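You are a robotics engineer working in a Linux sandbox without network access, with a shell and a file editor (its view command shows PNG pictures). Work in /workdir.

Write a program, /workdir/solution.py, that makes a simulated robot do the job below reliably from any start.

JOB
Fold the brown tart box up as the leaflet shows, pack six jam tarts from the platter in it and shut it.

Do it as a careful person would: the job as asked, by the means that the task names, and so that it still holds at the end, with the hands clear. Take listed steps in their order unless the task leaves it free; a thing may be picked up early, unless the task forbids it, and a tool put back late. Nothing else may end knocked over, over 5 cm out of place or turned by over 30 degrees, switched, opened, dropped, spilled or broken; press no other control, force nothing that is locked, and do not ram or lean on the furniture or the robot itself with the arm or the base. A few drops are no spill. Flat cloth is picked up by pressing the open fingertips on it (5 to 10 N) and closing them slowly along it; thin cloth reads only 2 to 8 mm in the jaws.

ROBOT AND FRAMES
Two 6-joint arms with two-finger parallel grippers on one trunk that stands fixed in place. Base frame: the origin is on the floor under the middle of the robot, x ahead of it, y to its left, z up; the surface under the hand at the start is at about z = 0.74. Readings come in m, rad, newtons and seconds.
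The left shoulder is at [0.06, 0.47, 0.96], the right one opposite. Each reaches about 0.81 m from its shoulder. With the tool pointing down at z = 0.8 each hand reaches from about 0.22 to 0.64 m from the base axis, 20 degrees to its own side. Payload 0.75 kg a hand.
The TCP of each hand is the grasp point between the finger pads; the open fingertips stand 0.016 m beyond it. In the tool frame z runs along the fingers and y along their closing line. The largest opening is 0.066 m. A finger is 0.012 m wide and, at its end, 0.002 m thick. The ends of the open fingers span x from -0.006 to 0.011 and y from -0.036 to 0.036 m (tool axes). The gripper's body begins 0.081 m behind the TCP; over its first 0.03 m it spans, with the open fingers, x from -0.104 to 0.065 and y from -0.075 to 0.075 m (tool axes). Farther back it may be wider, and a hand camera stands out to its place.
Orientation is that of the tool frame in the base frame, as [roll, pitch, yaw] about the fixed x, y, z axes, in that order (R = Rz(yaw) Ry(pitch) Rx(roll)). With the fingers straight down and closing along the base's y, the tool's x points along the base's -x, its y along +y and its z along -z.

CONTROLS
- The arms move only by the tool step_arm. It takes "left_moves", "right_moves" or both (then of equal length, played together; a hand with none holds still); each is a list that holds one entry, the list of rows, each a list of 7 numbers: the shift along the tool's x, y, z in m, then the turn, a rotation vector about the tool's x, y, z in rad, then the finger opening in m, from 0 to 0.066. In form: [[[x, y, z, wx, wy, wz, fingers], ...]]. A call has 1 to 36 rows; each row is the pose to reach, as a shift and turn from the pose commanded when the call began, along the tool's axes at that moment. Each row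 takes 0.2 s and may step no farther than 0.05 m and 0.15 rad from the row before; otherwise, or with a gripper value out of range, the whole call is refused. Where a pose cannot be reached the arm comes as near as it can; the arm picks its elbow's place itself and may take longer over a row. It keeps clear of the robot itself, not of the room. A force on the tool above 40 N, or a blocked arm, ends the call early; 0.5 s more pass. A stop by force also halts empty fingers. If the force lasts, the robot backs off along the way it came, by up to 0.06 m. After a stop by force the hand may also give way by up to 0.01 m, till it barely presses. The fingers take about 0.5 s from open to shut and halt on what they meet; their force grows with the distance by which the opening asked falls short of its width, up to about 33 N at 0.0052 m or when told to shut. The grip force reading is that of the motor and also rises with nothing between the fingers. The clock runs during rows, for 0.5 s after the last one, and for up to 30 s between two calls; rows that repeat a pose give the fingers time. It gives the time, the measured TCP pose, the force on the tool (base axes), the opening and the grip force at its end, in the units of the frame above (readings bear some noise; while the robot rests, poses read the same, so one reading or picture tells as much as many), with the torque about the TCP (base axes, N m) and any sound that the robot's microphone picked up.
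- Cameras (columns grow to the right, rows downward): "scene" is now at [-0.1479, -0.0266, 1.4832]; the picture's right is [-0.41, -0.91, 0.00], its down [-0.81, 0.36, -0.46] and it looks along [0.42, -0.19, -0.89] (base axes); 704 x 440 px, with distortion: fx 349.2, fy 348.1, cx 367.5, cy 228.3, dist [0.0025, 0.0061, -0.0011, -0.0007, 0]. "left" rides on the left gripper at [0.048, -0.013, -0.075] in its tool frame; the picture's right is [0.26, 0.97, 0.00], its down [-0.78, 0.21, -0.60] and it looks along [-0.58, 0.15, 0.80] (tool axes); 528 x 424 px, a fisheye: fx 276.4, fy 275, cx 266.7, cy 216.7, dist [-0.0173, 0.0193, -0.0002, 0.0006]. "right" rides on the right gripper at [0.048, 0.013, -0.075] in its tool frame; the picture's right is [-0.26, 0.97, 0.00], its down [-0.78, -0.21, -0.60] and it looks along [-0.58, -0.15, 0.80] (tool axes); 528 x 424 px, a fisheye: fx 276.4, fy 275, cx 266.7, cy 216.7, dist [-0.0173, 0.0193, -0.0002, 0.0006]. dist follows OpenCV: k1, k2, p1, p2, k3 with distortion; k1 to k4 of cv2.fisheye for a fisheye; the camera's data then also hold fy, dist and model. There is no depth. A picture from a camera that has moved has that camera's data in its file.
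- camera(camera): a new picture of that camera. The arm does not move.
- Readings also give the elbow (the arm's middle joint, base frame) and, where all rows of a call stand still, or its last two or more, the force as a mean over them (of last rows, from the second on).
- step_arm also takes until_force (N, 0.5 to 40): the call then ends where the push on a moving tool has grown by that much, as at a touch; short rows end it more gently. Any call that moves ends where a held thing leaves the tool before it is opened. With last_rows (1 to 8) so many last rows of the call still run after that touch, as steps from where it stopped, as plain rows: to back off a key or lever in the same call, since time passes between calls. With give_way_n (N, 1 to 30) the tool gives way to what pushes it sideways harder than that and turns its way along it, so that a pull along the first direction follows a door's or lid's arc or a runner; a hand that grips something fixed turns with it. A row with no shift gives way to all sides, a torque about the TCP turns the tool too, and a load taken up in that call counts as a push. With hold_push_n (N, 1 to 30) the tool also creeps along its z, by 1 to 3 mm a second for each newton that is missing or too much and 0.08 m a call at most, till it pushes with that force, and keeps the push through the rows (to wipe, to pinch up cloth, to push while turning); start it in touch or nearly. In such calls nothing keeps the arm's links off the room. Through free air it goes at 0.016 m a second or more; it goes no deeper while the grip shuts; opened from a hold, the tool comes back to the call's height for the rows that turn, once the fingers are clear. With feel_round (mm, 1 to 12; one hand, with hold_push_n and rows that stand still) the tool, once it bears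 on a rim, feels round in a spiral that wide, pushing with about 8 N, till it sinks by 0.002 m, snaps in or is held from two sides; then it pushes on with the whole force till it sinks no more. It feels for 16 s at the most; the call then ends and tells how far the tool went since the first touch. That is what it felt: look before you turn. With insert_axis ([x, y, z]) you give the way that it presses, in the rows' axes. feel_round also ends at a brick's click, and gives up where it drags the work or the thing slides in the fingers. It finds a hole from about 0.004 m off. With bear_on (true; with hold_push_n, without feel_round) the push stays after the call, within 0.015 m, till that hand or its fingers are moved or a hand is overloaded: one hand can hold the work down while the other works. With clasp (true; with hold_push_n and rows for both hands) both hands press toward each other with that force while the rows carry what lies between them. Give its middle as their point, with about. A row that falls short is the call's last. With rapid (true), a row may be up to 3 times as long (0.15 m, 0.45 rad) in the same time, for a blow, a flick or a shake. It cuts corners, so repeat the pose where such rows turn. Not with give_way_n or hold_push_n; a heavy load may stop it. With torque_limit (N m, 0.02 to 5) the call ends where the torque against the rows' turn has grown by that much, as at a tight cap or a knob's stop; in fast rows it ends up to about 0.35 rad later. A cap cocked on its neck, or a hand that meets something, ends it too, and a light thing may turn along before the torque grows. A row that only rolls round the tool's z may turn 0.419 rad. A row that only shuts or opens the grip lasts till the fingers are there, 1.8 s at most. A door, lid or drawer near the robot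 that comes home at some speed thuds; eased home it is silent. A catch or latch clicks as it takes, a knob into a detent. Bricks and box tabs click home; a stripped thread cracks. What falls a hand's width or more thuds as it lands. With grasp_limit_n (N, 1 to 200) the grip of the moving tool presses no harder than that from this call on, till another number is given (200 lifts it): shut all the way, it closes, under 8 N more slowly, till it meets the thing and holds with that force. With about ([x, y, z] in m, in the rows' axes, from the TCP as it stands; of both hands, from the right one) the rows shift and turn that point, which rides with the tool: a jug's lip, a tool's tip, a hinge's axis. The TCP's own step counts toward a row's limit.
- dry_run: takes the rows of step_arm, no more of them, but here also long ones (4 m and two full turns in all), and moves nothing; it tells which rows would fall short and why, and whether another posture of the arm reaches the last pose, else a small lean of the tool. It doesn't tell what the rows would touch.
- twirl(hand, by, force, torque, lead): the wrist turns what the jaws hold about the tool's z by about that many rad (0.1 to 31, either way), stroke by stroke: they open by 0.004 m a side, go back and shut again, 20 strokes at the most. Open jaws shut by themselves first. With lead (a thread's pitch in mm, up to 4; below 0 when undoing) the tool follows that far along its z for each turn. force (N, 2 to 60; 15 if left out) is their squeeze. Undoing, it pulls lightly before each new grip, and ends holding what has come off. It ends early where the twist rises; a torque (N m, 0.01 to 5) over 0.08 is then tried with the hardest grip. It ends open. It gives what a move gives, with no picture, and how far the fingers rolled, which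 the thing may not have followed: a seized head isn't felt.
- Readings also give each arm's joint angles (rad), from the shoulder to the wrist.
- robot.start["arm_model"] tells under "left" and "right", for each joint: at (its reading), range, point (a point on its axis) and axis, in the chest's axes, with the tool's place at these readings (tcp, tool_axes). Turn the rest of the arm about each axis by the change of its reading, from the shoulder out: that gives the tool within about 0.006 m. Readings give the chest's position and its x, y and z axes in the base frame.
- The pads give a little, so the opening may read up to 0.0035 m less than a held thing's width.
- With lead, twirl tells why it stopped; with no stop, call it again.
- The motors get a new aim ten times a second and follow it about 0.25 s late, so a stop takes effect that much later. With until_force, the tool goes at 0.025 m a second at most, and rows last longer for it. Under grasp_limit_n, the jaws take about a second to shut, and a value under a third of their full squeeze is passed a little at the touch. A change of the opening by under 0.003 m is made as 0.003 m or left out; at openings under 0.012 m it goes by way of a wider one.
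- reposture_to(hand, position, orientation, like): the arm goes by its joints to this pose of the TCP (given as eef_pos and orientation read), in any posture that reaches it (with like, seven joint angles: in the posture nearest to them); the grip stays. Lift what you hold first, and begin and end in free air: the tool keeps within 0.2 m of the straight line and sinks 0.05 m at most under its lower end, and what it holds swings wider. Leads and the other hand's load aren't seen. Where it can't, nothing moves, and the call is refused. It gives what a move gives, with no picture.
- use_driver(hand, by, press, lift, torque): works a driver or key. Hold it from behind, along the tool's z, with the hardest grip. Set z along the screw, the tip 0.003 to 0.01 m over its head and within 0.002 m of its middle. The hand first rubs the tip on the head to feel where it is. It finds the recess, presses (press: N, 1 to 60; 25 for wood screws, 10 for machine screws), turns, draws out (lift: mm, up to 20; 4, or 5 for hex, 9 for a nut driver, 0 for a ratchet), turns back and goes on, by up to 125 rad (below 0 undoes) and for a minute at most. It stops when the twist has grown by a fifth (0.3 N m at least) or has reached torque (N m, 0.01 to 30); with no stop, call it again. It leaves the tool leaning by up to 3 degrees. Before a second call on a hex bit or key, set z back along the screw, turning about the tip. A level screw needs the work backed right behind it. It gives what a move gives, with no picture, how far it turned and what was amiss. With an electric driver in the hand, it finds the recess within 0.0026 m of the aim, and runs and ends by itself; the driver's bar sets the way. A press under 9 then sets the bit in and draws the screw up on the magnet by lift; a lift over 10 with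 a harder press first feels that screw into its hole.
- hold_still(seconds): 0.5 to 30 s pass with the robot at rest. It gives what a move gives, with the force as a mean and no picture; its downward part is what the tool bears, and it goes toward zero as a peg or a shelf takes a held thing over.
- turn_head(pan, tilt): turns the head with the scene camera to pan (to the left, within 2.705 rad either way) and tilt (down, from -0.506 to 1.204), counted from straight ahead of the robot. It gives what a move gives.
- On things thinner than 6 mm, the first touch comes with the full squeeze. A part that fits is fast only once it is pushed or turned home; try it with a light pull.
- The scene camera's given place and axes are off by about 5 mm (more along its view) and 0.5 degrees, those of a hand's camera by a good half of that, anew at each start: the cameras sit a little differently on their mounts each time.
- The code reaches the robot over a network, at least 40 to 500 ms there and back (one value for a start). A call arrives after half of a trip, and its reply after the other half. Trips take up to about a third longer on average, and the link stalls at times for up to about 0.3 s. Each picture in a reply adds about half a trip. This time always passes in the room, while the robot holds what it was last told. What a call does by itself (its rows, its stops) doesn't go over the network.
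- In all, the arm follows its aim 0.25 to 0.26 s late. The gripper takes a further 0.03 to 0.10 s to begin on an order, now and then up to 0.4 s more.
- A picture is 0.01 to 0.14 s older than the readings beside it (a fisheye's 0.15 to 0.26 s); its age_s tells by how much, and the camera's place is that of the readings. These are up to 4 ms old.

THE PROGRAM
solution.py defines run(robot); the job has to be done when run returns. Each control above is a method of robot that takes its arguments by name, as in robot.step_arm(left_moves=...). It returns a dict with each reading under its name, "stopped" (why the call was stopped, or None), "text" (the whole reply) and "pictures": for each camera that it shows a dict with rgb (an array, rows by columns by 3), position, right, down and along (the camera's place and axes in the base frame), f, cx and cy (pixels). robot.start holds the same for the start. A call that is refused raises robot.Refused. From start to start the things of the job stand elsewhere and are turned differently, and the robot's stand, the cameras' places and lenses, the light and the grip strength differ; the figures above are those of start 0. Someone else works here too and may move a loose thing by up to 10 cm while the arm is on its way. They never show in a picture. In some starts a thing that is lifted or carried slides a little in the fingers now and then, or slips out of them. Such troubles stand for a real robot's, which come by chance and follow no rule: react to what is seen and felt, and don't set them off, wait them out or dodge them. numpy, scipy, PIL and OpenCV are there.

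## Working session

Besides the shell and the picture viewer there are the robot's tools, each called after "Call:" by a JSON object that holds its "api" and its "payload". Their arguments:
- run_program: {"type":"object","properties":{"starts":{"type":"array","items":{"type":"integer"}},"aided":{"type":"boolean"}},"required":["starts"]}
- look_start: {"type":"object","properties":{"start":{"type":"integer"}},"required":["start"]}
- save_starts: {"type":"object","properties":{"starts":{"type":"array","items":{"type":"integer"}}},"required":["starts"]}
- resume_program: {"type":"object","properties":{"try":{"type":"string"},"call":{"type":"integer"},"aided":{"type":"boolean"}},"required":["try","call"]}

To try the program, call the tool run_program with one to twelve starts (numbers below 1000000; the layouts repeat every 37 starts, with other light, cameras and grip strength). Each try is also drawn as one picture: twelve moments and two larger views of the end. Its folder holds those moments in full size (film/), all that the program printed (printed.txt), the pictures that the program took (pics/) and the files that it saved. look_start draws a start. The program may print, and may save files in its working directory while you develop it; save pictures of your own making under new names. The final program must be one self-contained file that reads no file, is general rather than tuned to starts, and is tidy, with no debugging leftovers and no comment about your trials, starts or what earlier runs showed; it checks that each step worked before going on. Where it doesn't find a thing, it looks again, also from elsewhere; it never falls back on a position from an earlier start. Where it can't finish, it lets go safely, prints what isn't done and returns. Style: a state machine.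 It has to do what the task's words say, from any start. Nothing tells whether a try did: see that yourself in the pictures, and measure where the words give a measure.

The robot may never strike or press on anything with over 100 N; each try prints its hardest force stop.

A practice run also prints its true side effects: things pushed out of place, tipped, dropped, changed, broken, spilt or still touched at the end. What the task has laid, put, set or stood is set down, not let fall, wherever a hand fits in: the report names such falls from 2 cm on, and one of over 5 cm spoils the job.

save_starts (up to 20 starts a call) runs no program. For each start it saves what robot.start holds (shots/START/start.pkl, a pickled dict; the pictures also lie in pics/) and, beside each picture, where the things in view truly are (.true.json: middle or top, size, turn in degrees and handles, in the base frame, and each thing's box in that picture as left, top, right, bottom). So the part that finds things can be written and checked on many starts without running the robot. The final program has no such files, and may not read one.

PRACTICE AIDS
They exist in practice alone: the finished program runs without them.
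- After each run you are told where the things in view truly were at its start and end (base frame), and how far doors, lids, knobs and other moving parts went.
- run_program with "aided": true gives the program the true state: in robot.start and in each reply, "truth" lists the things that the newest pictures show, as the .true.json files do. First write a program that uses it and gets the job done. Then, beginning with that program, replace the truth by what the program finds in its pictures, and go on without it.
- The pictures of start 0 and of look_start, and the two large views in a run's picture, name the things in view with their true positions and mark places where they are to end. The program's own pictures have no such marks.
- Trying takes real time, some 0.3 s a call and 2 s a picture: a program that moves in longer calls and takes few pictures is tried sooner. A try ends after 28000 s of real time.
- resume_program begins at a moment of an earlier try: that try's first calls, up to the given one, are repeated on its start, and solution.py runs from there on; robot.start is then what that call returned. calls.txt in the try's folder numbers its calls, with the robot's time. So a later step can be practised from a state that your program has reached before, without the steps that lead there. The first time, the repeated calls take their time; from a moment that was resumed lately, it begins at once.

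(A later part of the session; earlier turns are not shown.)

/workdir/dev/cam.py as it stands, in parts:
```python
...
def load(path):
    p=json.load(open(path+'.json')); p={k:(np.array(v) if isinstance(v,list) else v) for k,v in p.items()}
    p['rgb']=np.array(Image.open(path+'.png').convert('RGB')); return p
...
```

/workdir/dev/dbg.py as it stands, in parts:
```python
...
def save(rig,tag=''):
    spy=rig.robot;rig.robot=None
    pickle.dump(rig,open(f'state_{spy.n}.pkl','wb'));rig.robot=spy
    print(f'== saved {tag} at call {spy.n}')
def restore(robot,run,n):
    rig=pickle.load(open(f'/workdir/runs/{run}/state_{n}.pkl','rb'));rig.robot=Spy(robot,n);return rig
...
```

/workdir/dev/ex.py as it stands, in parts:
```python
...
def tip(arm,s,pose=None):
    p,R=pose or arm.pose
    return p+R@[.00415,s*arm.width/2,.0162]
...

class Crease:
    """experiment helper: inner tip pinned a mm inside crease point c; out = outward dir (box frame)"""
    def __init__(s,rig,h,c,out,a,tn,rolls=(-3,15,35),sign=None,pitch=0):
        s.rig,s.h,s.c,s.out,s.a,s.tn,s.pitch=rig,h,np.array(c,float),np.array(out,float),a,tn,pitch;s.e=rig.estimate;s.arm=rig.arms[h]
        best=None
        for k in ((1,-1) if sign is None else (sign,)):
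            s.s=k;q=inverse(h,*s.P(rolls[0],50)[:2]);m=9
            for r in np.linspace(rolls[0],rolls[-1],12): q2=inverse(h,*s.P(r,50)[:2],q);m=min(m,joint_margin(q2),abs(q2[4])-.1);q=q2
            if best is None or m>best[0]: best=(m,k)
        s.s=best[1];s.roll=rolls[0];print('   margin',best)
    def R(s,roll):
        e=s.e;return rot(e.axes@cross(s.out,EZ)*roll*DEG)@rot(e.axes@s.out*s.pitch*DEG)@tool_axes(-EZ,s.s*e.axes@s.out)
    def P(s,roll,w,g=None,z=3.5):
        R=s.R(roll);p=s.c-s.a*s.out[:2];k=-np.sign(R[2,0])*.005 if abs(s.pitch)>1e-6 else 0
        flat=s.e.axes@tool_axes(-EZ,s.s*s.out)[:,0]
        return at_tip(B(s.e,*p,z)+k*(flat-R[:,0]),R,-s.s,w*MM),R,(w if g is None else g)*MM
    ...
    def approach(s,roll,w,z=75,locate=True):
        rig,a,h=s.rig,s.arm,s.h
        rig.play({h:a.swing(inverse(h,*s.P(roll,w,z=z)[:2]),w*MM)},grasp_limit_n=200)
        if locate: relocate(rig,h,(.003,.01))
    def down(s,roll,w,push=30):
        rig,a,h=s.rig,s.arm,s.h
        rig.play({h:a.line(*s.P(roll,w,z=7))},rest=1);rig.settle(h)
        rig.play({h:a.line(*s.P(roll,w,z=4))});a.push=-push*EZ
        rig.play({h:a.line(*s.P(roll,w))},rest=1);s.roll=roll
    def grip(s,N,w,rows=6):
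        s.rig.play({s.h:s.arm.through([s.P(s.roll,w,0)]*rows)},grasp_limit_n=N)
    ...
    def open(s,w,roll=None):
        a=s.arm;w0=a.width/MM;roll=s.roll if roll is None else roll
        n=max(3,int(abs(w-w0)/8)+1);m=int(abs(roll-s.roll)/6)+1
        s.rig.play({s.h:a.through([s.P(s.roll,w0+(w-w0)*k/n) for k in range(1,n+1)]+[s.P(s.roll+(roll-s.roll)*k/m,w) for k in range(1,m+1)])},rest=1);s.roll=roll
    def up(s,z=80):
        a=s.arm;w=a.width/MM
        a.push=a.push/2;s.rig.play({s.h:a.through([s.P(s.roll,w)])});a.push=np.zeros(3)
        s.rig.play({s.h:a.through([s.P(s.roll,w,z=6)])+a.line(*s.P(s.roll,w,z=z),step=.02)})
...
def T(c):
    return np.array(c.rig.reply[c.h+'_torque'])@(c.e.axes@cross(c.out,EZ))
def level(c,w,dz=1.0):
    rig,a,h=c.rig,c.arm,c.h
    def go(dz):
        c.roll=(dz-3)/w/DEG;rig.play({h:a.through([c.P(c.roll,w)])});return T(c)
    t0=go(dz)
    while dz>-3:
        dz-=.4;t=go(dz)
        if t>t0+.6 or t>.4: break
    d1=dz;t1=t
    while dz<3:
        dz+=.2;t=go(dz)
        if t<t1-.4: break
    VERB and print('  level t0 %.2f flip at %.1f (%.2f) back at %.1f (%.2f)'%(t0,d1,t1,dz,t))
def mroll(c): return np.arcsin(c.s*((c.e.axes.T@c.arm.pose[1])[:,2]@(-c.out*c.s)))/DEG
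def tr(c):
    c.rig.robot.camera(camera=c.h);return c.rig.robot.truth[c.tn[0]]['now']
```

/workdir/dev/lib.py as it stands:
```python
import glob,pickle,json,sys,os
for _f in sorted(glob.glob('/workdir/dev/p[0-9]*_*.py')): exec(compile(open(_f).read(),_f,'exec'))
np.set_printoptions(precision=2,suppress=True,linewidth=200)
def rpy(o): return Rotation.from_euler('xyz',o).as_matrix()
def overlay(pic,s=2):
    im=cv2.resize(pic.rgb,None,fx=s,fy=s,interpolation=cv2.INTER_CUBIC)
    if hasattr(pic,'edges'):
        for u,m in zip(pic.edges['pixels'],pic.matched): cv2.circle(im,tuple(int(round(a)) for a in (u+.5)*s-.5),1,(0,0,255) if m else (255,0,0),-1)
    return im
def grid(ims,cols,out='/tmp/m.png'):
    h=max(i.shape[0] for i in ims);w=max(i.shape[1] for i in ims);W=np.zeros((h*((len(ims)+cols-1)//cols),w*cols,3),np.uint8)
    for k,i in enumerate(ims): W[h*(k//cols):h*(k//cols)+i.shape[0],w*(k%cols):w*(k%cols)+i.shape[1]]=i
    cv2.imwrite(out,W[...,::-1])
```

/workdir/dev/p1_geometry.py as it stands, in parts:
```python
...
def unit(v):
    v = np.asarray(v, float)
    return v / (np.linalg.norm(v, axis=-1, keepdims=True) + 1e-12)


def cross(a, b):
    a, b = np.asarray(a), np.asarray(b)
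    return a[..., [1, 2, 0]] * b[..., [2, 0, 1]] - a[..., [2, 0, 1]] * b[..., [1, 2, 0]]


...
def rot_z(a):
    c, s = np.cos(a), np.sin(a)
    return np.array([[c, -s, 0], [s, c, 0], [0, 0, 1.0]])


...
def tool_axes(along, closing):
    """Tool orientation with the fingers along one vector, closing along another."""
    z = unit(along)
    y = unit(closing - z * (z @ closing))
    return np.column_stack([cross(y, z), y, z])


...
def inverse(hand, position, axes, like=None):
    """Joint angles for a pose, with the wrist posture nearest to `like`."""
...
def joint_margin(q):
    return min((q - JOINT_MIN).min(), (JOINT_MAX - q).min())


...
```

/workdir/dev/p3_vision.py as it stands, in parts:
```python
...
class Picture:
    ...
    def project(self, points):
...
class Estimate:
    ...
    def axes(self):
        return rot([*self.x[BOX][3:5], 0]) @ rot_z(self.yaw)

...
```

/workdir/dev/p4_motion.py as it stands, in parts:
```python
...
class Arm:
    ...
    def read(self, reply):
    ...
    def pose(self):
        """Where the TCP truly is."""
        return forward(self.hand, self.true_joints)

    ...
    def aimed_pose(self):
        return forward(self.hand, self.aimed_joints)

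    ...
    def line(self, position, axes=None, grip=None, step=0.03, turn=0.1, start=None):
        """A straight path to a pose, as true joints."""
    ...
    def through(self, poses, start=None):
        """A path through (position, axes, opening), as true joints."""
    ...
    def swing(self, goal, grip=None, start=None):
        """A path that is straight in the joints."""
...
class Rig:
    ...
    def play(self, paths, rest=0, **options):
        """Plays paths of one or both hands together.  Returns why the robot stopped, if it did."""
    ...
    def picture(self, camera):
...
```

```bash
cd /workdir; python - <<'E'
s=open('dev/ex.py').read()
s=s.replace("class Crease:\n","class Crease:\n    yaw=0\n").replace('''class Crease:
    yaw=0
    """experiment helper: inner tip pinned a mm inside crease point c; out = outward dir (box frame)"""''','''class Crease:
    """experiment helper: inner tip pinned a mm inside crease point c; out = outward dir (box frame)"""
    yaw=0''')
s=s.replace("@rot(e.axes@s.out*s.pitch*DEG)@tool_axes(-EZ,s.s*e.axes@s.out)","@rot_z(s.yaw*DEG)@rot(e.axes@s.out*s.pitch*DEG)@tool_axes(-EZ,s.s*e.axes@s.out)")
s=s.replace("def level(c,w,dz=1.0):","def level(c,w,dz=1.0,back=True):").replace("    while dz<3:\n        dz+=.2","    while dz<3 and back:\n        dz+=.2")
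open('dev/ex.py','w').write(s)
E
cat > solution.py <<'E'
import sys;sys.path.insert(0,'/workdir/dev')
from ex import *
def trial(c,L,a_=10,N=12,push=36,back=True,yaw=0,pitch=0,step=.5):
    rig=c.rig;a=c.arm;h=c.h;c.a=a_;c.yaw=yaw;c.pitch=pitch;d=(L+a_)/np.cos(yaw*DEG)+5*abs(np.tan(yaw*DEG));w=d+3
    c.approach(0,w,z=60);c.down(-2/w/DEG,w,push);level(c,w,back=back);r0=c.roll;m0=-mroll(c)*c.s*-1
    c.grip(N,d,7);w1=a.width/MM;m1=mroll(c);sq=a.squeeze;F=c.e.axes.T@a.force;th=0;res='survived'
    for r in np.arange(r0+1,20,step):
        w0=a.width;rig.play({h:a.through([c.P(r,w0/MM,0)])});c.roll=r
        if a.width<w0-2*MM: res='pop';break
        th=abs(mroll(c)-m1)*w1/L;F2=c.e.axes.T@a.force
        if th>14.5: break
    if res!='pop':
        rig.play({h:a.through([c.P(x,w0/MM,0) for x in np.linspace(c.roll,r0-.5,8)])});c.roll=r0;c.open(w)
    c.up(60)
    print('TRIAL',dict(a=a_,N=N,push=push,back=back,yaw=yaw,pitch=pitch,step=step),'m %.1f %.1f w1 %.1f/%.1f sq %.0f'%(m0,m1,w1,d,sq),'F',F.round(0),F2.round(0),res,'%.1f'%th,'rest',tr(c))
def run(robot):
    rig=restore(robot,'016_start2',20)
    e=rig.estimate;h='right';a=rig.arms[h]
    c=Crease(rig,h,(0,-338.5),-EY,8,['lid flap'],rolls=(-5,25))
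    for k in (dict(),dict(N=6),dict(N=4),dict(N=20,push=45),dict(back=False),dict(back=False,N=20),dict(a_=2),dict(a_=25),dict(yaw=12),dict(yaw=-12),dict(pitch=20),dict(pitch=-20),dict(yaw=12,pitch=20),dict(yaw=12,pitch=-20),dict(yaw=-12,pitch=20),dict(yaw=-12,pitch=-20)):
        try: trial(c,35.3,**k)
        except Trouble as t: print(k,t)
E
```

```text
(no output)
```

Call:
{"api": "resume_program", "payload": {"try": "016_start2", "call": 20, "aided": true}}

```text
start 2: the program crashed; ended at 485 s after 453 calls; force stops 0; side effects: tart box lid is still touched; tart box flap is still touched; picture: runs/037_start2/film.png
truly, at the start (base frame, m): brown tart box middle [0.364, -0.248, 0.741], turned -178.0 degrees; jam tart middle [0.324, 0.174, 0.761], turned 148.0 degrees; brown tart box inside top [0.364, -0.249, 0.743], turned -178.0 degrees; jam tart middle [0.498, 0.214, 0.761], turned 138.0 degrees; jam tart middle [0.432, 0.111, 0.761], turned 108.0 degrees; jam tart middle [0.513, 0.132, 0.761], turned 150.0 degrees; jam tart middle [0.408, 0.195, 0.761], turned 125.0 degrees; jam tart middle [0.341, 0.089, 0.761], turned -176.0 degrees; brown tart box wall top middle [0.358, -0.1, 0.741], turned to 0.0 degrees (shut 90.0, open 0.0); brown tart box front wall middle [0.359, -0.124, 0.741], turned to -0.0 degrees (shut 90.0, open 0.0); brown tart box inner wall middle [0.357, -0.075, 0.741], turned to 0.0 degrees (shut 90.0, open 0.0); brown tart box right front ear middle [0.241, -0.127, 0.741], turned to 0.0 degrees (shut 90.0, open 0.0); brown tart box left front ear middle [0.477, -0.117, 0.741], turned to 0.0 degrees (shut 90.0, open 0.0); brown tart box right side middle [0.246, -0.253, 0.741], turned to 0.0 degrees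 (shut 90.0, open 0.0); platter middle [0.419, 0.152, 0.745], turned 104.0 degrees; brown tart box left side middle [0.482, -0.243, 0.741], turned to 0.0 degrees (shut 90.0, open 0.0)
truly, at the end (base frame, m): brown tart box middle [0.361, -0.227, 0.742], turned -178.0 degrees; jam tart middle [0.324, 0.174, 0.761], turned 148.0 degrees; brown tart box inside top [0.361, -0.228, 0.743], turned -178.0 degrees; jam tart middle [0.498, 0.214, 0.761], turned 138.0 degrees; jam tart middle [0.432, 0.111, 0.761], turned 108.0 degrees; jam tart middle [0.513, 0.132, 0.761], turned 150.0 degrees; jam tart middle [0.408, 0.195, 0.761], turned 125.0 degrees; jam tart middle [0.341, 0.089, 0.761], turned -176.0 degrees; brown tart box lid flap middle [0.374, -0.581, 0.747], turned to 18.3 degrees (shut 90.0, open 0.0); brown tart box lid middle [0.37, -0.468, 0.741], turned to 0.0 degrees (shut 90.0, open 0.0); brown tart box right lid wing middle [0.261, -0.475, 0.742], turned to 0.1 degrees (shut 90.0, open 0.0); brown tart box left lid wing middle [0.478, -0.467, 0.742], turned to 0.2 degrees (shut 90.0, open 0.0); brown tart box back wall middle [0.365, -0.35, 0.742], turned to -0.0 degrees (shut 90.0, open 0.0); brown tart box right back ear middle [0.247, -0.354, 0.742], turned to 0.0 degrees (shut 90.0, open 0.0); brown tart box left back ear middle [0.483, -0.345, 0.742], turned to 0.0 degrees (shut 90.0, open 0.0); brown tart box right side middle [0.243, -0.231, 0.742], turned to 0.0 degrees (shut 90.0, open 0.0)
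truly, parts that move: brown tart box wall top turns from 90 (shut) to 0 (open) degrees: 0 at the start, 0 to 0 on the way, 0 at the end; brown tart box front wall turns from 90 (shut) to 0 (open) degrees: -0 at the start, -0 to -0 on the way, -0 at the end; brown tart box inner wall turns from 90 (shut) to 0 (open) degrees: 0 at the start, 0 to 0 on the way, 0 at the end; brown tart box right front ear turns from 90 (shut) to 0 (open) degrees: 0 at the start, 0 to 0 on the way, 0 at the end; brown tart box left front ear turns from 90 (shut) to 0 (open) degrees: 0 at the start, 0 to 0 on the way, 0 at the end; brown tart box right side turns from 90 (shut) to 0 (open) degrees: 0 at the start, 0 to 0 on the way, 0 at the end; brown tart box left side turns from 90 (shut) to 0 (open) degrees: 0 at the start, 0 to 0 on the way, 0 at the end; brown tart box back wall turns from 90 (shut) to 0 (open) degrees: -0 at the start, -0.1 to -0 on the way, -0 at the end
7.] [-1. -2. 17.] survived 14.7 rest 0.8
TRIAL {'a': 10, 'N': 20, 'push': 36, 'back': False, 'yaw': 0, 'pitch': 0, 'step': 0.5} m -4.0 3.8 w1 32.1/45.3 sq 20 F [ 0. -4. 19.] [ 1. -6. 15.] survived 14.7 rest 2.5
TRIAL {'a': 2, 'N': 12, 'push': 36, 'back': True, 'yaw': 0, 'pitch': 0, 'step': 0.5} m -4.1 4.8 w1 16.3/37.3 sq 7 F [ 1.  5. 23.] [ 2. -2. 16.] pop 2.3 rest 2.3
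TRIAL {'a': 25, 'N': 12, 'push': 36, 'back': True, 'yaw': 0, 'pitch': 0, 'step': 0.5} m -2.7 2.8 w1 58.6/60.3 sq 10 F [-0. -0. 19.] [ 1. -1. 18.] survived 15.0 rest 3.1
TRIAL {'a': 10, 'N': 12, 'push': 36, 'back': True, 'yaw': 12, 'pitch': 0, 'step': 0.5} m -3.3 3.4 w1 45.2/47.4 sq 10 F [-1.  1. 24.] [-0. -1. 20.] survived 14.8 rest 3.6
TRIAL {'a': 10, 'N': 12, 'push': 36, 'back': True, 'yaw': -12, 'pitch': 0, 'step': 0.5} m -3.4 3.4 w1 44.5/47.4 sq 10 F [ 0.  1. 19.] [ 1. -1. 18.] survived 15.3 rest 4.5
   ! 472 step_arm ["right hand out of reach, approached as far as the arm can: row 2 (row 2: the arm can't take that pose from this posture; short by 0.01 m and 0.07 rad)"]
Traceback (most recent call last):
  File "solution.py", line 21, in run
    try: trial(c,35.3,**k)
         ~~~~~^^^^^^^^^^^^
  File "solution.py", line 13, in trial
    rig.play({h:a.through([c.P(x,w0/MM,0) for x in np.linspace(c.roll,r0-.5,8)])});c.roll=r0;c.open(w)
                                                                                             ~~~~~~^^^
  File "/workdir/dev/ex.py", line 85, in open
    s.rig.play({s.h:a.through([s.P(s.roll,w0+(w-w0)*k/n) for k in range(1,n+1)]+[s.P(s.roll+(roll-s.roll)*k/m,w) for k in range(1,m+1)])},rest=1);s.roll=roll
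    ~~~~~~~~~~^^^^^^^^^^^^^^^^^^^^^^^^^^^^^^^^^^^^^^^^^^^^^^^^^^^^^^^^^^^^^^^^^^^^^^^^^^^^^^^^^^^^^^^^^^^^^^^^^^^^^^^^^^^^^^^^^^^^^^^^^^^^^^^^^^^
  File "/workdir/dev/p4_motion.py", line 152, in play
    reply = self.take(self.robot.step_arm(**moves, **options))
                      ~~~~~~~~~~~~~~~~~~~^^^^^^^^^^^^^^^^^^^^
  File "/workdir/dev/dbg.py", line 12, in g
    r=f(**a);s.n+=1;s.note(r)
Refused: row 1 steps farther than a row can; nothing moved
```

```bash
cd /workdir; grep -E "TRIAL|!" runs/037_start2/printed.txt | cut -c1-260
```

```text
TRIAL {'a': 10, 'N': 12, 'push': 36, 'back': True, 'yaw': 0, 'pitch': 0, 'step': 0.5} m -3.5 3.8 w1 41.0/45.3 sq 10 F [ 1. -1. 21.] [ 1. -2. 19.] pop 13.7 rest 0.1
TRIAL {'a': 10, 'N': 6, 'push': 36, 'back': True, 'yaw': 0, 'pitch': 0, 'step': 0.5} m -3.4 3.1 w1 45.8/45.3 sq 7 F [ 2. -1. 17.] [-0.  0. 21.] pop 10.2 rest 0.4
TRIAL {'a': 10, 'N': 4, 'push': 36, 'back': True, 'yaw': 0, 'pitch': 0, 'step': 0.5} m -3.5 3.3 w1 44.6/45.3 sq 4 F [ 1. -1. 19.] [ 1. -0. 19.] pop 6.6 rest 1.0
TRIAL {'a': 10, 'N': 20, 'push': 45, 'back': True, 'yaw': 0, 'pitch': 0, 'step': 0.5} m -3.5 3.5 w1 44.5/45.3 sq 19 F [ 1. -0. 24.] [ 0. -2. 24.] survived 14.8 rest 0.3
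TRIAL {'a': 10, 'N': 12, 'push': 36, 'back': False, 'yaw': 0, 'pitch': 0, 'step': 0.5} m -3.5 3.7 w1 43.7/45.3 sq 10 F [ 1. -1. 17.] [-1. -2. 17.] survived 14.7 rest 0.8
TRIAL {'a': 10, 'N': 20, 'push': 36, 'back': False, 'yaw': 0, 'pitch': 0, 'step': 0.5} m -4.0 3.8 w1 32.1/45.3 sq 20 F [ 0. -4. 19.] [ 1. -6. 15.] survived 14.7 rest 2.5
TRIAL {'a': 2, 'N': 12, 'push': 36, 'back': True, 'yaw': 0, 'pitch': 0, 'step': 0.5} m -4.1 4.8 w1 16.3/37.3 sq 7 F [ 1.  5. 23.] [ 2. -2. 16.] pop 2.3 rest 2.3
TRIAL {'a': 25, 'N': 12, 'push': 36, 'back': True, 'yaw': 0, 'pitch': 0, 'step': 0.5} m -2.7 2.8 w1 58.6/60.3 sq 10 F [-0. -0. 19.] [ 1. -1. 18.] survived 15.0 rest 3.1
TRIAL {'a': 10, 'N': 12, 'push': 36, 'back': True, 'yaw': 12, 'pitch': 0, 'step': 0.5} m -3.3 3.4 w1 45.2/47.4 sq 10 F [-1.  1. 24.] [-0. -1. 20.] survived 14.8 rest 3.6
TRIAL {'a': 10, 'N': 12, 'push': 36, 'back': True, 'yaw': -12, 'pitch': 0, 'step': 0.5} m -3.4 3.4 w1 44.5/47.4 sq 10 F [ 0.  1. 19.] [ 1. -1. 18.] survived 15.3 rest 4.5
   ! 472 step_arm ["right hand out of reach, approached as far as the arm can: row 2 (row 2: the arm can't take that pose from this posture; short by 0.01 m and 0.07 rad)"]
```

```bash
cd /workdir; cat >> dev/ex.py <<'E'
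def touch(c,w,dz=1.0,step=.2):
    rig,a,h=c.rig,c.arm,c.h
    def go(dz):
        c.roll=(dz-3)/w/DEG;rig.play({h:a.through([c.P(c.roll,w)])});return T(c)
    t0=go(dz);ts=[t0]
    while dz>-3:
        dz-=step;t=go(dz);ts.append(t)
        if t>min(ts)+.45: break
    return 'dz %.1f T %s'%(dz,np.array(ts[:1]+ts[-3:]).round(2))
E
cat > solution.py <<'E'
import sys;sys.path.insert(0,'/workdir/dev')
from ex import *
def trial(c,L,a_=12,N=16,push=45,step=.5,top=30):
    rig=c.rig;a=c.arm;h=c.h;c.a=a_;d=L+a_;w=d+3
    c.approach(0,w,z=60);c.down(-2/w/DEG,w,push);s=touch(c,w);r0=c.roll
    c.grip(N,d,7);w1=a.width/MM;m1=mroll(c);sq=a.squeeze;F=c.e.axes.T@a.force;th=0;res='survived'
    for r in np.arange(r0+1,30,step):
        w0=a.width;rig.play({h:a.through([c.P(r,w0/MM,0)])});c.roll=r
        if a.width<w0-2*MM: res='pop';break
        th=abs(mroll(c)-m1)*w1/L;F2=c.e.axes.T@a.force
        if th>top: break
    if res!='pop':
        rig.play({h:a.through([c.P(x,w0/MM,0) for x in np.linspace(c.roll,r0+8,8)])});c.roll=r0+8;c.open(w)
    c.up(60);rest=tr(c)
    print('TRIAL',c.tn,s,'m %.1f w1 %.1f/%.1f sq %.0f'%(m1,w1,d,sq),'F',F.round(0),F2.round(0),res,'%.1f'%th,'rest',rest)
    return rest
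def run(robot):
    rig=restore(robot,'016_start2',20)
    e=rig.estimate;h='right';a=rig.arms[h]
    for xy,o,n,L in (((91.8,-270),EX,'left lid wing',35.5),((-91.8,-270),-EX,'right lid wing',35.5),((0,-338.5),-EY,'lid flap',35.3),((96.5,-20),EX,'left side',43.5),((-96.5,-20),-EX,'right side',43.5),((0,151.5),EY,'inner wall',41.3)):
        c=Crease(rig,h,xy,o,8,[n],rolls=(-5,25))
        for k in range(2):
            try:
                if trial(c,L)>3: break
            except Trouble as t: print(n,t);break
        rig.play({h:a.line(a.aimed_pose[0]+[0,0,.06])})
    save(rig)
E
```

```text
(no output)
```

Call:
{"api": "resume_program", "payload": {"try": "016_start2", "call": 20, "aided": true}}

```text
start 2: the program crashed; ended at 379 s after 362 calls; force stops 7, the hardest at 60 N; side effects: none; picture: runs/038_start2/film.png
truly, at the start (base frame, m): brown tart box middle [0.364, -0.248, 0.741], turned -178.0 degrees; jam tart middle [0.324, 0.174, 0.761], turned 148.0 degrees; brown tart box inside top [0.364, -0.249, 0.743], turned -178.0 degrees; jam tart middle [0.498, 0.214, 0.761], turned 138.0 degrees; jam tart middle [0.432, 0.111, 0.761], turned 108.0 degrees; jam tart middle [0.513, 0.132, 0.761], turned 150.0 degrees; jam tart middle [0.408, 0.195, 0.761], turned 125.0 degrees; jam tart middle [0.341, 0.089, 0.761], turned -176.0 degrees; brown tart box wall top middle [0.358, -0.1, 0.741], turned to 0.0 degrees (shut 90.0, open 0.0); brown tart box front wall middle [0.359, -0.124, 0.741], turned to -0.0 degrees (shut 90.0, open 0.0); brown tart box inner wall middle [0.357, -0.075, 0.741], turned to 0.0 degrees (shut 90.0, open 0.0); brown tart box right front ear middle [0.241, -0.127, 0.741], turned to 0.0 degrees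 (shut 90.0, open 0.0); brown tart box left front ear middle [0.477, -0.117, 0.741], turned to 0.0 degrees (shut 90.0, open 0.0); brown tart box right side middle [0.246, -0.253, 0.741], turned to 0.0 degrees (shut 90.0, open 0.0); platter middle [0.419, 0.152, 0.745], turned 104.0 degrees; brown tart box left side middle [0.482, -0.243, 0.741], turned to 0.0 degrees (shut 90.0, open 0.0)
truly, at the end (base frame, m): brown tart box middle [0.366, -0.258, 0.742], turned -180.0 degrees; jam tart middle [0.324, 0.174, 0.761], turned 148.0 degrees; brown tart box inside top [0.366, -0.26, 0.743], turned -180.0 degrees; jam tart middle [0.498, 0.214, 0.761], turned 138.0 degrees; jam tart middle [0.432, 0.111, 0.761], turned 108.0 degrees; jam tart middle [0.513, 0.132, 0.761], turned 150.0 degrees; jam tart middle [0.408, 0.195, 0.761], turned 125.0 degrees; jam tart middle [0.341, 0.089, 0.761], turned -176.0 degrees; brown tart box right side middle [0.248, -0.259, 0.742], turned to 0.0 degrees (shut 90.0, open 0.0); brown tart box right back ear middle [0.249, -0.382, 0.742], turned to 0.0 degrees (shut 90.0, open 0.0); brown tart box back wall middle [0.367, -0.381, 0.741], turned to -0.0 degrees (shut 90.0, open 0.0); brown tart box right front ear middle [0.247, -0.134, 0.742], turned to 0.1 degrees (shut 90.0, open 0.0); brown tart box front wall middle [0.365, -0.135, 0.742], turned to 0.0 degrees (shut 90.0, open 0.0); brown tart box wall top middle [0.365, -0.11, 0.742], turned to -0.0 degrees (shut 90.0, open 0.0); brown tart box left side middle [0.484, -0.257, 0.742], turned to 0.1 degrees (shut 90.0, open 0.0); brown tart box inner wall middle [0.365, -0.086, 0.742], turned to -0.0 degrees (shut 90.0, open 0.0)
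truly, parts that move: brown tart box wall top turns from 90 (shut) to 0 (open) degrees: 0 at the start, 0 to 0 on the way, -0 at the end; brown tart box front wall turns from 90 (shut) to 0 (open) degrees: -0 at the start, -0 to -0 on the way, 0 at the end; brown tart box inner wall turns from 90 (shut) to 0 (open) degrees: 0 at the start, 0 to 0 on the way, -0 at the end; brown tart box right front ear turns from 90 (shut) to 0 (open) degrees: 0 at the start, 0 to 0.1 on the way, 0.1 at the end; brown tart box left front ear turns from 90 (shut) to 0 (open) degrees: 0 at the start, 0 to 0 on the way, 0 at the end; brown tart box right side turns from 90 (shut) to 0 (open) degrees: 0 at the start, 0 to 0 on the way, 0 at the end; brown tart box left side turns from 90 (shut) to 0 (open) degrees: 0 at the start, -0.1 to 12.4 on the way, 0.1 at the end; brown tart box back wall turns from 90 (shut) to 0 (open) degrees: -0 at the start, -0 to -0 on the way, -0 at the end
proached as far as the arm can: row 1 (row 1: the arm would meet the robot's body; short by 0.018 m and 0.052 rad)"]
   ! 372 step_arm ["right hand out of reach, approached as far as the arm can: row 1 (row 1: the arm would meet the robot's body; short by 0.018 m and 0.052 rad)"]
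   ! 373 step_arm ["right hand out of reach, approached as far as the arm can: row 1 (row 1: the arm would meet the robot's body; short by 0.019 m and 0.052 rad)"]
   ! 374 step_arm ["right hand out of reach, approached as far as the arm can: row 1 (row 1: the arm would meet the robot's body; short by 0.019 m and 0.052 rad)"]
   ! 375 step_arm ["right hand out of reach, approached as far as the arm can: row 1 (row 1: the arm would meet the robot's body; short by 0.02 m and 0.07 rad)"]
   ! 376 step_arm ["right hand out of reach, approached as far as the arm can: row 1 (row 1: the arm would meet the robot's body; short by 0.02 m and 0.07 rad)"]
   ! 377 step_arm ["right hand out of reach, approached as far as the arm can: row 1 (row 1: the arm would meet the robot's body; short by 0.019 m and 0.07 rad)"]
   ! 378 step_arm ["right hand out of reach, approached as far as the arm can: row 1 (row 1: the arm would meet the robot's body; short by 0.019 m and 0.07 rad)", "stopped in row 2 (right hand): the force on the tool passed its limit at 43 N (the readings are from after the stop) (hand on the robot's body); the commanded pose is now the measured one"]
   ! 379 step_arm ["right hand out of reach, approached as far as the arm can: row 1 (row 1: the arm would meet the robot's body; short by 0.015 m and 0.035 rad)"]
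   ! 380 step_arm ["stopped in row 1 (right hand): the force on the tool passed its limit at 60 N (the readings are from after the stop) (hand on the robot's body); the commanded pose is now the measured one"]
Traceback (most recent call last):
  File "solution.py", line 24, in run
    if trial(c,L)>3: break
       ~~~~~^^^^^
  File "solution.py", line 15, in trial
    print('TRIAL',c.tn,s,'m %.1f w1 %.1f/%.1f sq %.0f'%(m1,w1,d,sq),'F',F.round(0),F2.round(0),res,'%.1f'%th,'rest',rest)
                                                                                   ^^
UnboundLocalError: cannot access local variable 'F2' where it is not associated with a value
```

```bash
cd /workdir; grep -E "TRIAL|!|margin" runs/038_start2/printed.txt | cut -c1-230 | head -24
```

```text
   margin (np.float64(0.05319930006147042), 1)
   ! 57 step_arm ['stopped in row 1 (right hand): the force on the tool passed its limit at 43 N (the readings are from after the stop); the commanded pose is now the measured one']
TRIAL ['left lid wing'] dz -0.2 T [-0.55 -0.44 -0.52  0.14] m 3.4 w1 46.1/47.5 sq 15 F [ 2. -2. 26.] [ 3. -1. 28.] pop 11.4 rest 0.5
   ! 92 step_arm ['stopped in row 1 (right hand): the force on the tool passed its limit at 43 N (the readings are from after the stop); the commanded pose is now the measured one']
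TRIAL ['left lid wing'] dz 0.2 T [-0.73 -0.6  -0.58 -0.26] m 3.5 w1 43.9/47.5 sq 16 F [ 2. -2. 29.] [ 4. -1. 27.] pop 12.0 rest 0.3
   margin (np.float64(0.12535551189374725), -1)
TRIAL ['right lid wing'] dz 0.0 T [-0.8  -0.83 -0.73 -0.32] m 3.2 w1 45.2/47.5 sq 14 F [ 0. -1. 21.] [-7. -0. 32.] pop 15.0 rest 0.1
TRIAL ['right lid wing'] dz 0.0 T [-0.79 -0.58 -0.36  0.16] m 3.1 w1 48.4/47.5 sq 14 F [-4.  0. 36.] [-2. -1. 24.] pop 11.1 rest 0.2
   margin (np.float64(0.4553684013084609), -1)
TRIAL ['lid flap'] dz -0.2 T [-0.51 -0.46 -0.45  0.32] m 3.6 w1 45.2/47.3 sq 16 F [ 1. -0. 23.] [-0.  1. 32.] pop 14.8 rest 0.1
TRIAL ['lid flap'] dz 0.2 T [-0.67 -0.5  -0.55  0.47] m 3.4 w1 47.1/47.3 sq 15 F [-1.  0. 27.] [-2.  0. 34.] pop 14.3 rest 0.1
   margin (np.float64(0.2525876925622971), -1)
   ! 301 step_arm ['stopped in row 1 (right hand): the force on the tool passed its limit at 42 N (the readings are from after the stop); the commanded pose is now the measured one']
TRIAL ['left side'] dz 0.2 T [-0.73 -0.71 -0.68  0.28] m 2.8 w1 55.9/55.5 sq 16 F [ 1. -0. 28.] [ 4.  1. 32.] pop 12.9 rest 0.1
   ! 342 step_arm ['stopped in row 1 (right hand): the force on the tool passed its limit at 45 N (the readings are from after the stop); the commanded pose is now the measured one']
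TRIAL ['left side'] dz 0.0 T [-0.68 -0.69 -0.35 -0.18] m 2.8 w1 55.5/55.5 sq 14 F [-3. -2. 26.] [ 1.  0. 34.] pop 12.4 rest 0.1
   margin (np.float64(0.2694226614994879), 1)
   ! 354 step_arm ["stopped in row 2 (right hand): the force on the tool passed its limit at 46 N (the readings are from after the stop) (hand on the robot's body); the commanded pose is now the measured one"]
   ! 356 step_arm ["right hand out of reach, approached as far as the arm can: row 1 (row 1: the arm would meet the robot's body; short by 0.01 m and 0.035 rad)"]
   ! 357 step_arm ["right hand out of reach, approached as far as the arm can: row 1 (row 1: the arm would meet the robot's body; short by 0.018 m and 0.035 rad)"]
   ! 358 step_arm ["right hand out of reach, approached as far as the arm can: row 1 (row 1: the arm would meet the robot's body; short by 0.016 m and 0.035 rad)"]
   ! 359 step_arm ["right hand out of reach, approached as far as the arm can: row 1 (row 1: the arm would meet the robot's body; short by 0.018 m and 0.035 rad)"]
   ! 360 step_arm ["right hand out of reach, approached as far as the arm can: row 1 (row 1: the arm would meet the robot's body; short by 0.018 m and 0.035 rad)"]
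   ! 361 step_arm ["right hand out of reach, approached as far as the arm can: row 1 (row 1: the arm would meet the robot's body; short by 0.018 m and 0.035 rad)"]
```

View /workdir/runs/038_start2/film.png

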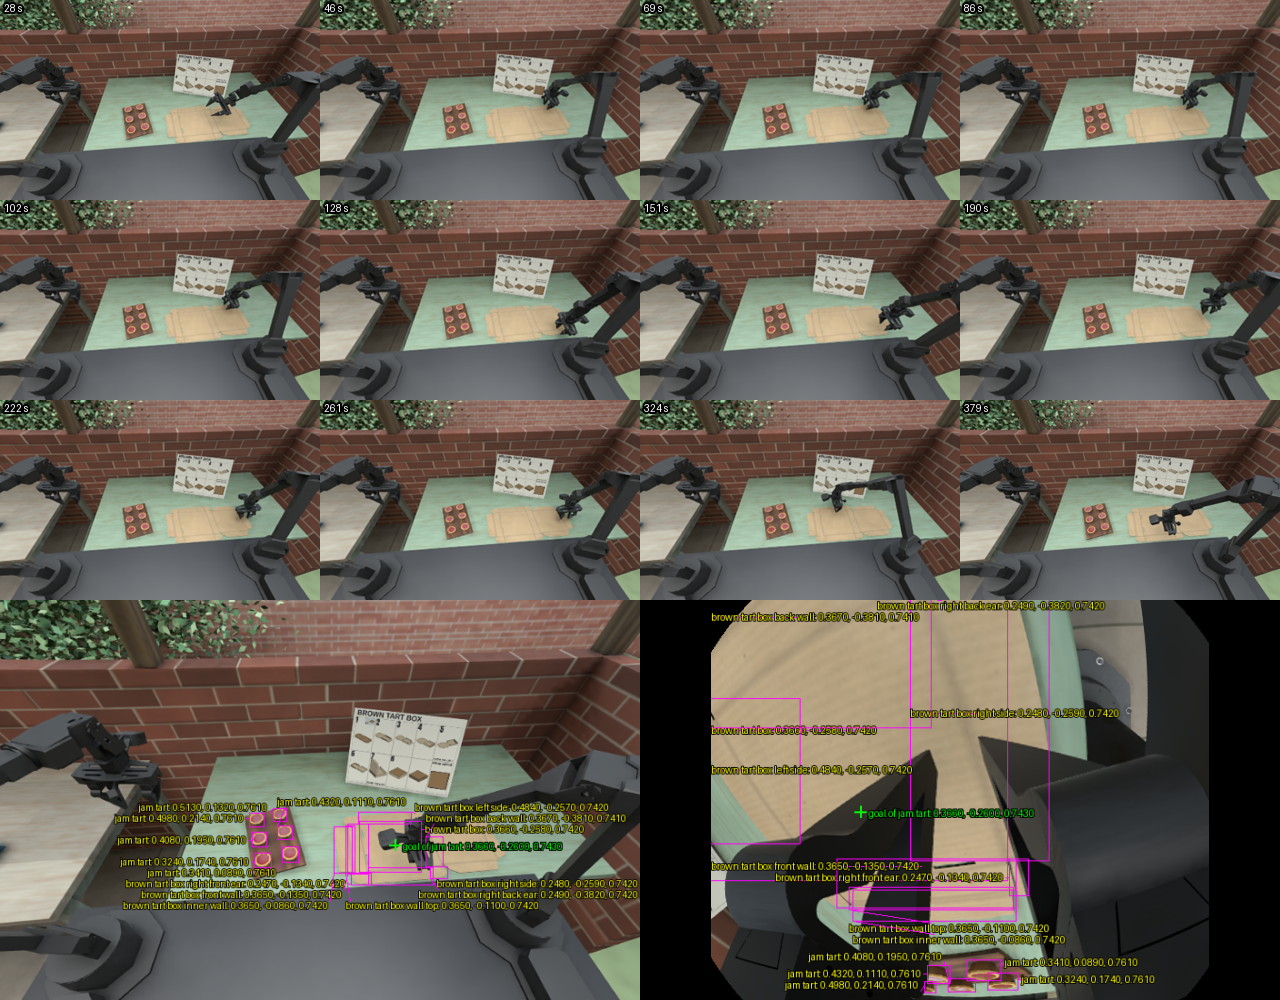

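```bash
cd /workdir
cat > solution.py <<'E'
import sys;sys.path.insert(0,'/workdir/dev')
from ex import *
def run(robot):
    rig=restore(robot,'016_start2',20)
    e=rig.estimate;h='right';a=rig.arms[h]
    p=rig.picture('scene');eye=p.eye;out=[]
    P=np.array([.36,-.02,1.02]);v=unit(P-eye)
    z=unit(cross(v,EZ));z=z*np.sign(z[1])
    for k,y in enumerate((v,cross(z,v),-v)):
        R=tool_axes(z,y);q=inverse(h,P+z*.06,R,a.aimed_joints);print(q,joint_margin(q))
        if joint_margin(q)<0: q=inverse(h,P+z*.06,R)
        if joint_margin(q)<0: continue
        rig.play({h:a.swing(q,.066 if k!=2 else .0)},rest=3);p=rig.picture('scene');out.append((p,a.pose,a.true_joints))
    pickle.dump(out,open('g.pkl','wb'))
E
```

```text
(no output)
```

Call:
{"api": "resume_program", "payload": {"try": "016_start2", "call": 20, "aided": true}}

```text
start 2: the program ran to its end; ended at 50 s after 7 calls; force stops 0; side effects: none; picture: runs/039_start2/film.png
truly, at the start (base frame, m): brown tart box middle [0.364, -0.248, 0.741], turned -178.0 degrees; jam tart middle [0.324, 0.174, 0.761], turned 148.0 degrees; brown tart box inside top [0.364, -0.249, 0.743], turned -178.0 degrees; jam tart middle [0.498, 0.214, 0.761], turned 138.0 degrees; jam tart middle [0.432, 0.111, 0.761], turned 108.0 degrees; jam tart middle [0.513, 0.132, 0.761], turned 150.0 degrees; jam tart middle [0.408, 0.195, 0.761], turned 125.0 degrees; jam tart middle [0.341, 0.089, 0.761], turned -176.0 degrees; brown tart box wall top middle [0.358, -0.1, 0.741], turned to 0.0 degrees (shut 90.0, open 0.0); brown tart box front wall middle [0.359, -0.124, 0.741], turned to -0.0 degrees (shut 90.0, open 0.0); brown tart box inner wall middle [0.357, -0.075, 0.741], turned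 to 0.0 degrees (shut 90.0, open 0.0); brown tart box right front ear middle [0.241, -0.127, 0.741], turned to 0.0 degrees (shut 90.0, open 0.0); brown tart box left front ear middle [0.477, -0.117, 0.741], turned to 0.0 degrees (shut 90.0, open 0.0); brown tart box right side middle [0.246, -0.253, 0.741], turned to 0.0 degrees (shut 90.0, open 0.0); platter middle [0.419, 0.152, 0.745], turned 104.0 degrees; brown tart box left side middle [0.482, -0.243, 0.741], turned to 0.0 degrees (shut 90.0, open 0.0)
truly, at the end (base frame, m): brown tart box middle [0.364, -0.248, 0.741], turned -178.0 degrees; jam tart middle [0.324, 0.174, 0.761], turned 148.0 degrees; brown tart box inside top [0.364, -0.249, 0.743], turned -178.0 degrees; jam tart middle [0.498, 0.214, 0.761], turned 138.0 degrees; jam tart middle [0.432, 0.111, 0.761], turned 108.0 degrees; jam tart middle [0.513, 0.132, 0.761], turned 150.0 degrees; jam tart middle [0.408, 0.195, 0.761], turned 125.0 degrees; jam tart middle [0.341, 0.089, 0.761], turned -176.0 degrees; brown tart box inner wall middle [0.357, -0.075, 0.741], turned to 0.0 degrees (shut 90.0, open 0.0); platter middle [0.419, 0.152, 0.745], turned 104.0 degrees; brown tart box wall top middle [0.358, -0.1, 0.741], turned to 0.0 degrees (shut 90.0, open 0.0); brown tart box front wall middle [0.359, -0.124, 0.741], turned to -0.0 degrees (shut 90.0, open 0.0); brown tart box right front ear middle [0.241, -0.127, 0.741], turned to 0.0 degrees (shut 90.0, open 0.0); brown tart box left front ear middle [0.477, -0.117, 0.741], turned to 0.0 degrees (shut 90.0, open 0.0); brown tart box right side middle [0.246, -0.253, 0.741], turned to 0.0 degrees (shut 90.0, open 0.0); brown tart box left side middle [0.482, -0.243, 0.741], turned to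 0.0 degrees (shut 90.0, open 0.0)
truly, parts that move: brown tart box wall top turns from 90 (shut) to 0 (open) degrees: 0 at the start, 0 to 0 on the way, 0 at the end; brown tart box front wall turns from 90 (shut) to 0 (open) degrees: -0 at the start, -0 to -0 on the way, -0 at the end; brown tart box inner wall turns from 90 (shut) to 0 (open) degrees: 0 at the start, 0 to 0 on the way, 0 at the end; brown tart box right front ear turns from 90 (shut) to 0 (open) degrees: 0 at the start, 0 to 0 on the way, 0 at the end; brown tart box left front ear turns from 90 (shut) to 0 (open) degrees: 0 at the start, 0 to 0 on the way, 0 at the end; brown tart box right side turns from 90 (shut) to 0 (open) degrees: 0 at the start, 0 to 0 on the way, 0 at the end; brown tart box left side turns from 90 (shut) to 0 (open) degrees: 0 at the start, 0 to 0 on the way, 0 at the end; brown tart box back wall turns from 90 (shut) to 0 (open) degrees: -0 at the start, -0 to -0 on the way, -0 at the end
[ 0.81  0.47  1.74 -0.99 -0.94 -1.63] 0.7476108772562228
[ 0.81  0.47  1.74 -0.99 -0.94 -0.06] 0.7476108772562227
[ 0.81  0.47  1.74 -0.99 -0.94  1.51] 0.7476108772562227
```

```bash
cd /workdir; cat > /tmp/g.py <<'E'
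import sys;sys.path.insert(0,'/workdir/dev')
from lib import *
import __main__,lib
out=pickle.load(open('runs/039_start2/g.pkl','rb'));ims=[]
for k,(p,(P,R),q) in enumerate(out):
    zs=np.arange(-260,30,.5);us=np.arange(-125,125,.5);ax=1 if k==1 else 0
    G=P+(us[:,None,None]*R[:,ax]+zs[None,:,None]*R[:,2])*MM
    px=p.project(G).astype(np.float32);im=cv2.remap(p.rgb,px[...,0],px[...,1],cv2.INTER_CUBIC)
    im=(255*(im/255.)**.6).astype(np.uint8)
    for z in range(-250,30,25): cv2.line(im,(int((z+260)*2),0),(int((z+260)*2),8 if z%50 else 499),(255,0,0),1);z%50 or cv2.putText(im,str(z),(int((z+260)*2)+2,22),0,.4,(255,255,0))
    for u in range(-100,125,50): cv2.line(im,(0,int((u+125)*2)),(579,int((u+125)*2)),(255,0,0),1);cv2.putText(im,'xy'[ax]+str(u),(2,int((u+125)*2)-3),0,.4,(255,255,0))
    ims.append(im)
grid(ims,3)
E
python /tmp/g.py
```

```text
(no output)
```

View /tmp/m.png

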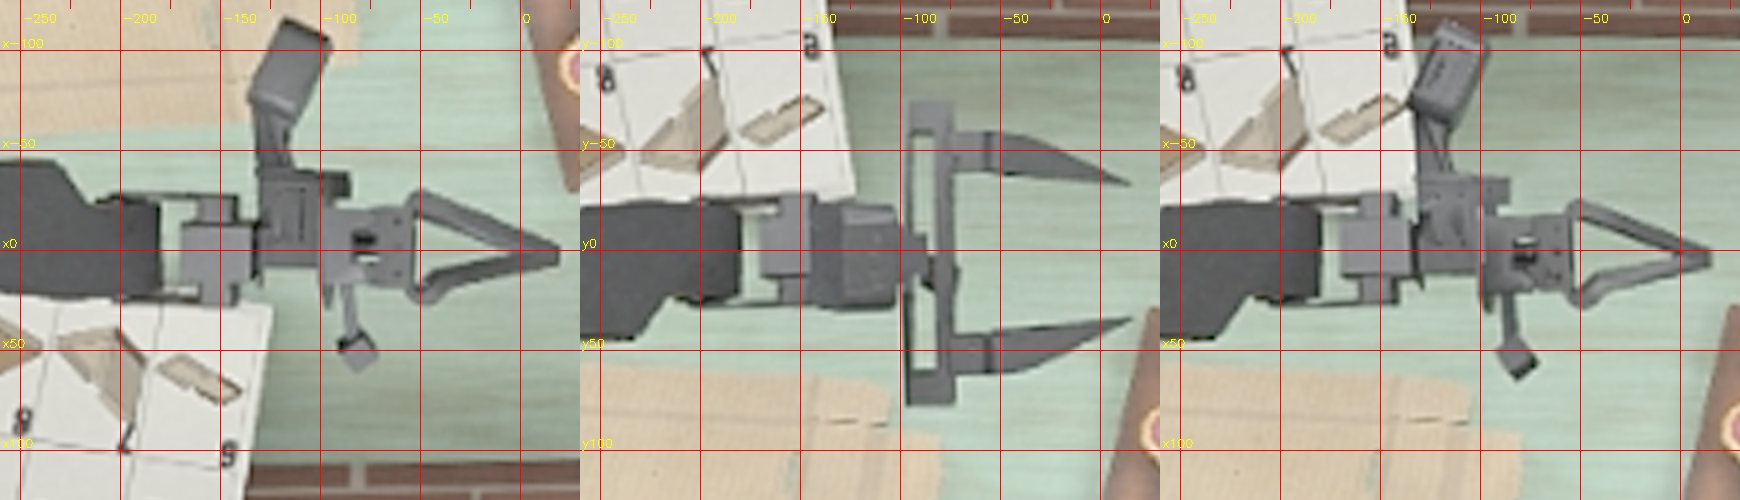

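```bash
cd /workdir
cat > solution.py <<'E'
import sys;sys.path.insert(0,'/workdir/dev')
from ex import *
def trial(c,L,a_=14,N=16,push=38,step=.6,top=25):
    rig=c.rig;a=c.arm;h=c.h;c.a=a_;d=L+a_;w=d+3
    c.approach(0,w,z=60);c.down(-2/w/DEG,w,push);level(c,w);r0=c.roll
    c.grip(N,d,7);w1=a.width/MM;m1=mroll(c);sq=a.squeeze;F=F2=c.e.axes.T@a.force;th=0;res='survived';ws=[]
    for r in np.arange(r0+1,30,step):
        w0=a.width;st=rig.play({h:a.through([c.P(r,w0/MM,0)])});c.roll=r;ws.append(a.width/MM)
        if st or a.width<w0-2*MM: res='pop'+str(st);break
        th=abs(mroll(c)-m1)*w1/L;F2=c.e.axes.T@a.force
        if th>top: break
    if res[:3]!='pop':
        rig.play({h:a.through([c.P(x,w0/MM,0) for x in np.linspace(c.roll,r0+3,8)])});c.roll=r0+3;c.open(w)
    a.push=np.zeros(3);rig.play({h:a.line(a.pose[0]+[0,0,.05],step=.015)});rest=tr(c)
    print('TRIAL',c.tn,N,'m %.1f w1 %.1f/%.1f sq %.0f'%(m1,w1,d,sq),'F',F.round(0),F2.round(0),res,'%.1f'%th,'rest',rest,np.array(ws[-4:]).round(1))
    return rest
def run(robot):
    rig=restore(robot,'016_start2',20)
    e=rig.estimate;h='right';a=rig.arms[h]
    for xy,o,n,L in (((0,-338.5),-EY,'lid flap',35.3),((91.8,-270),EX,'left lid wing',35.5),((96.5,-20),EX,'left side',43.5),((0,151.5),EY,'inner wall',41.3)):
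        c=Crease(rig,h,xy,o,8,[n],rolls=(-5,25))
        for N in (20,26,33):
            try:
                if trial(c,L,N=N,a_=18)>3: break
            except Trouble as t: print(n,t);break
        rig.play({h:a.line(a.aimed_pose[0]+[0,0,.06])})
    save(rig)
E
```

```text
(no output)
```

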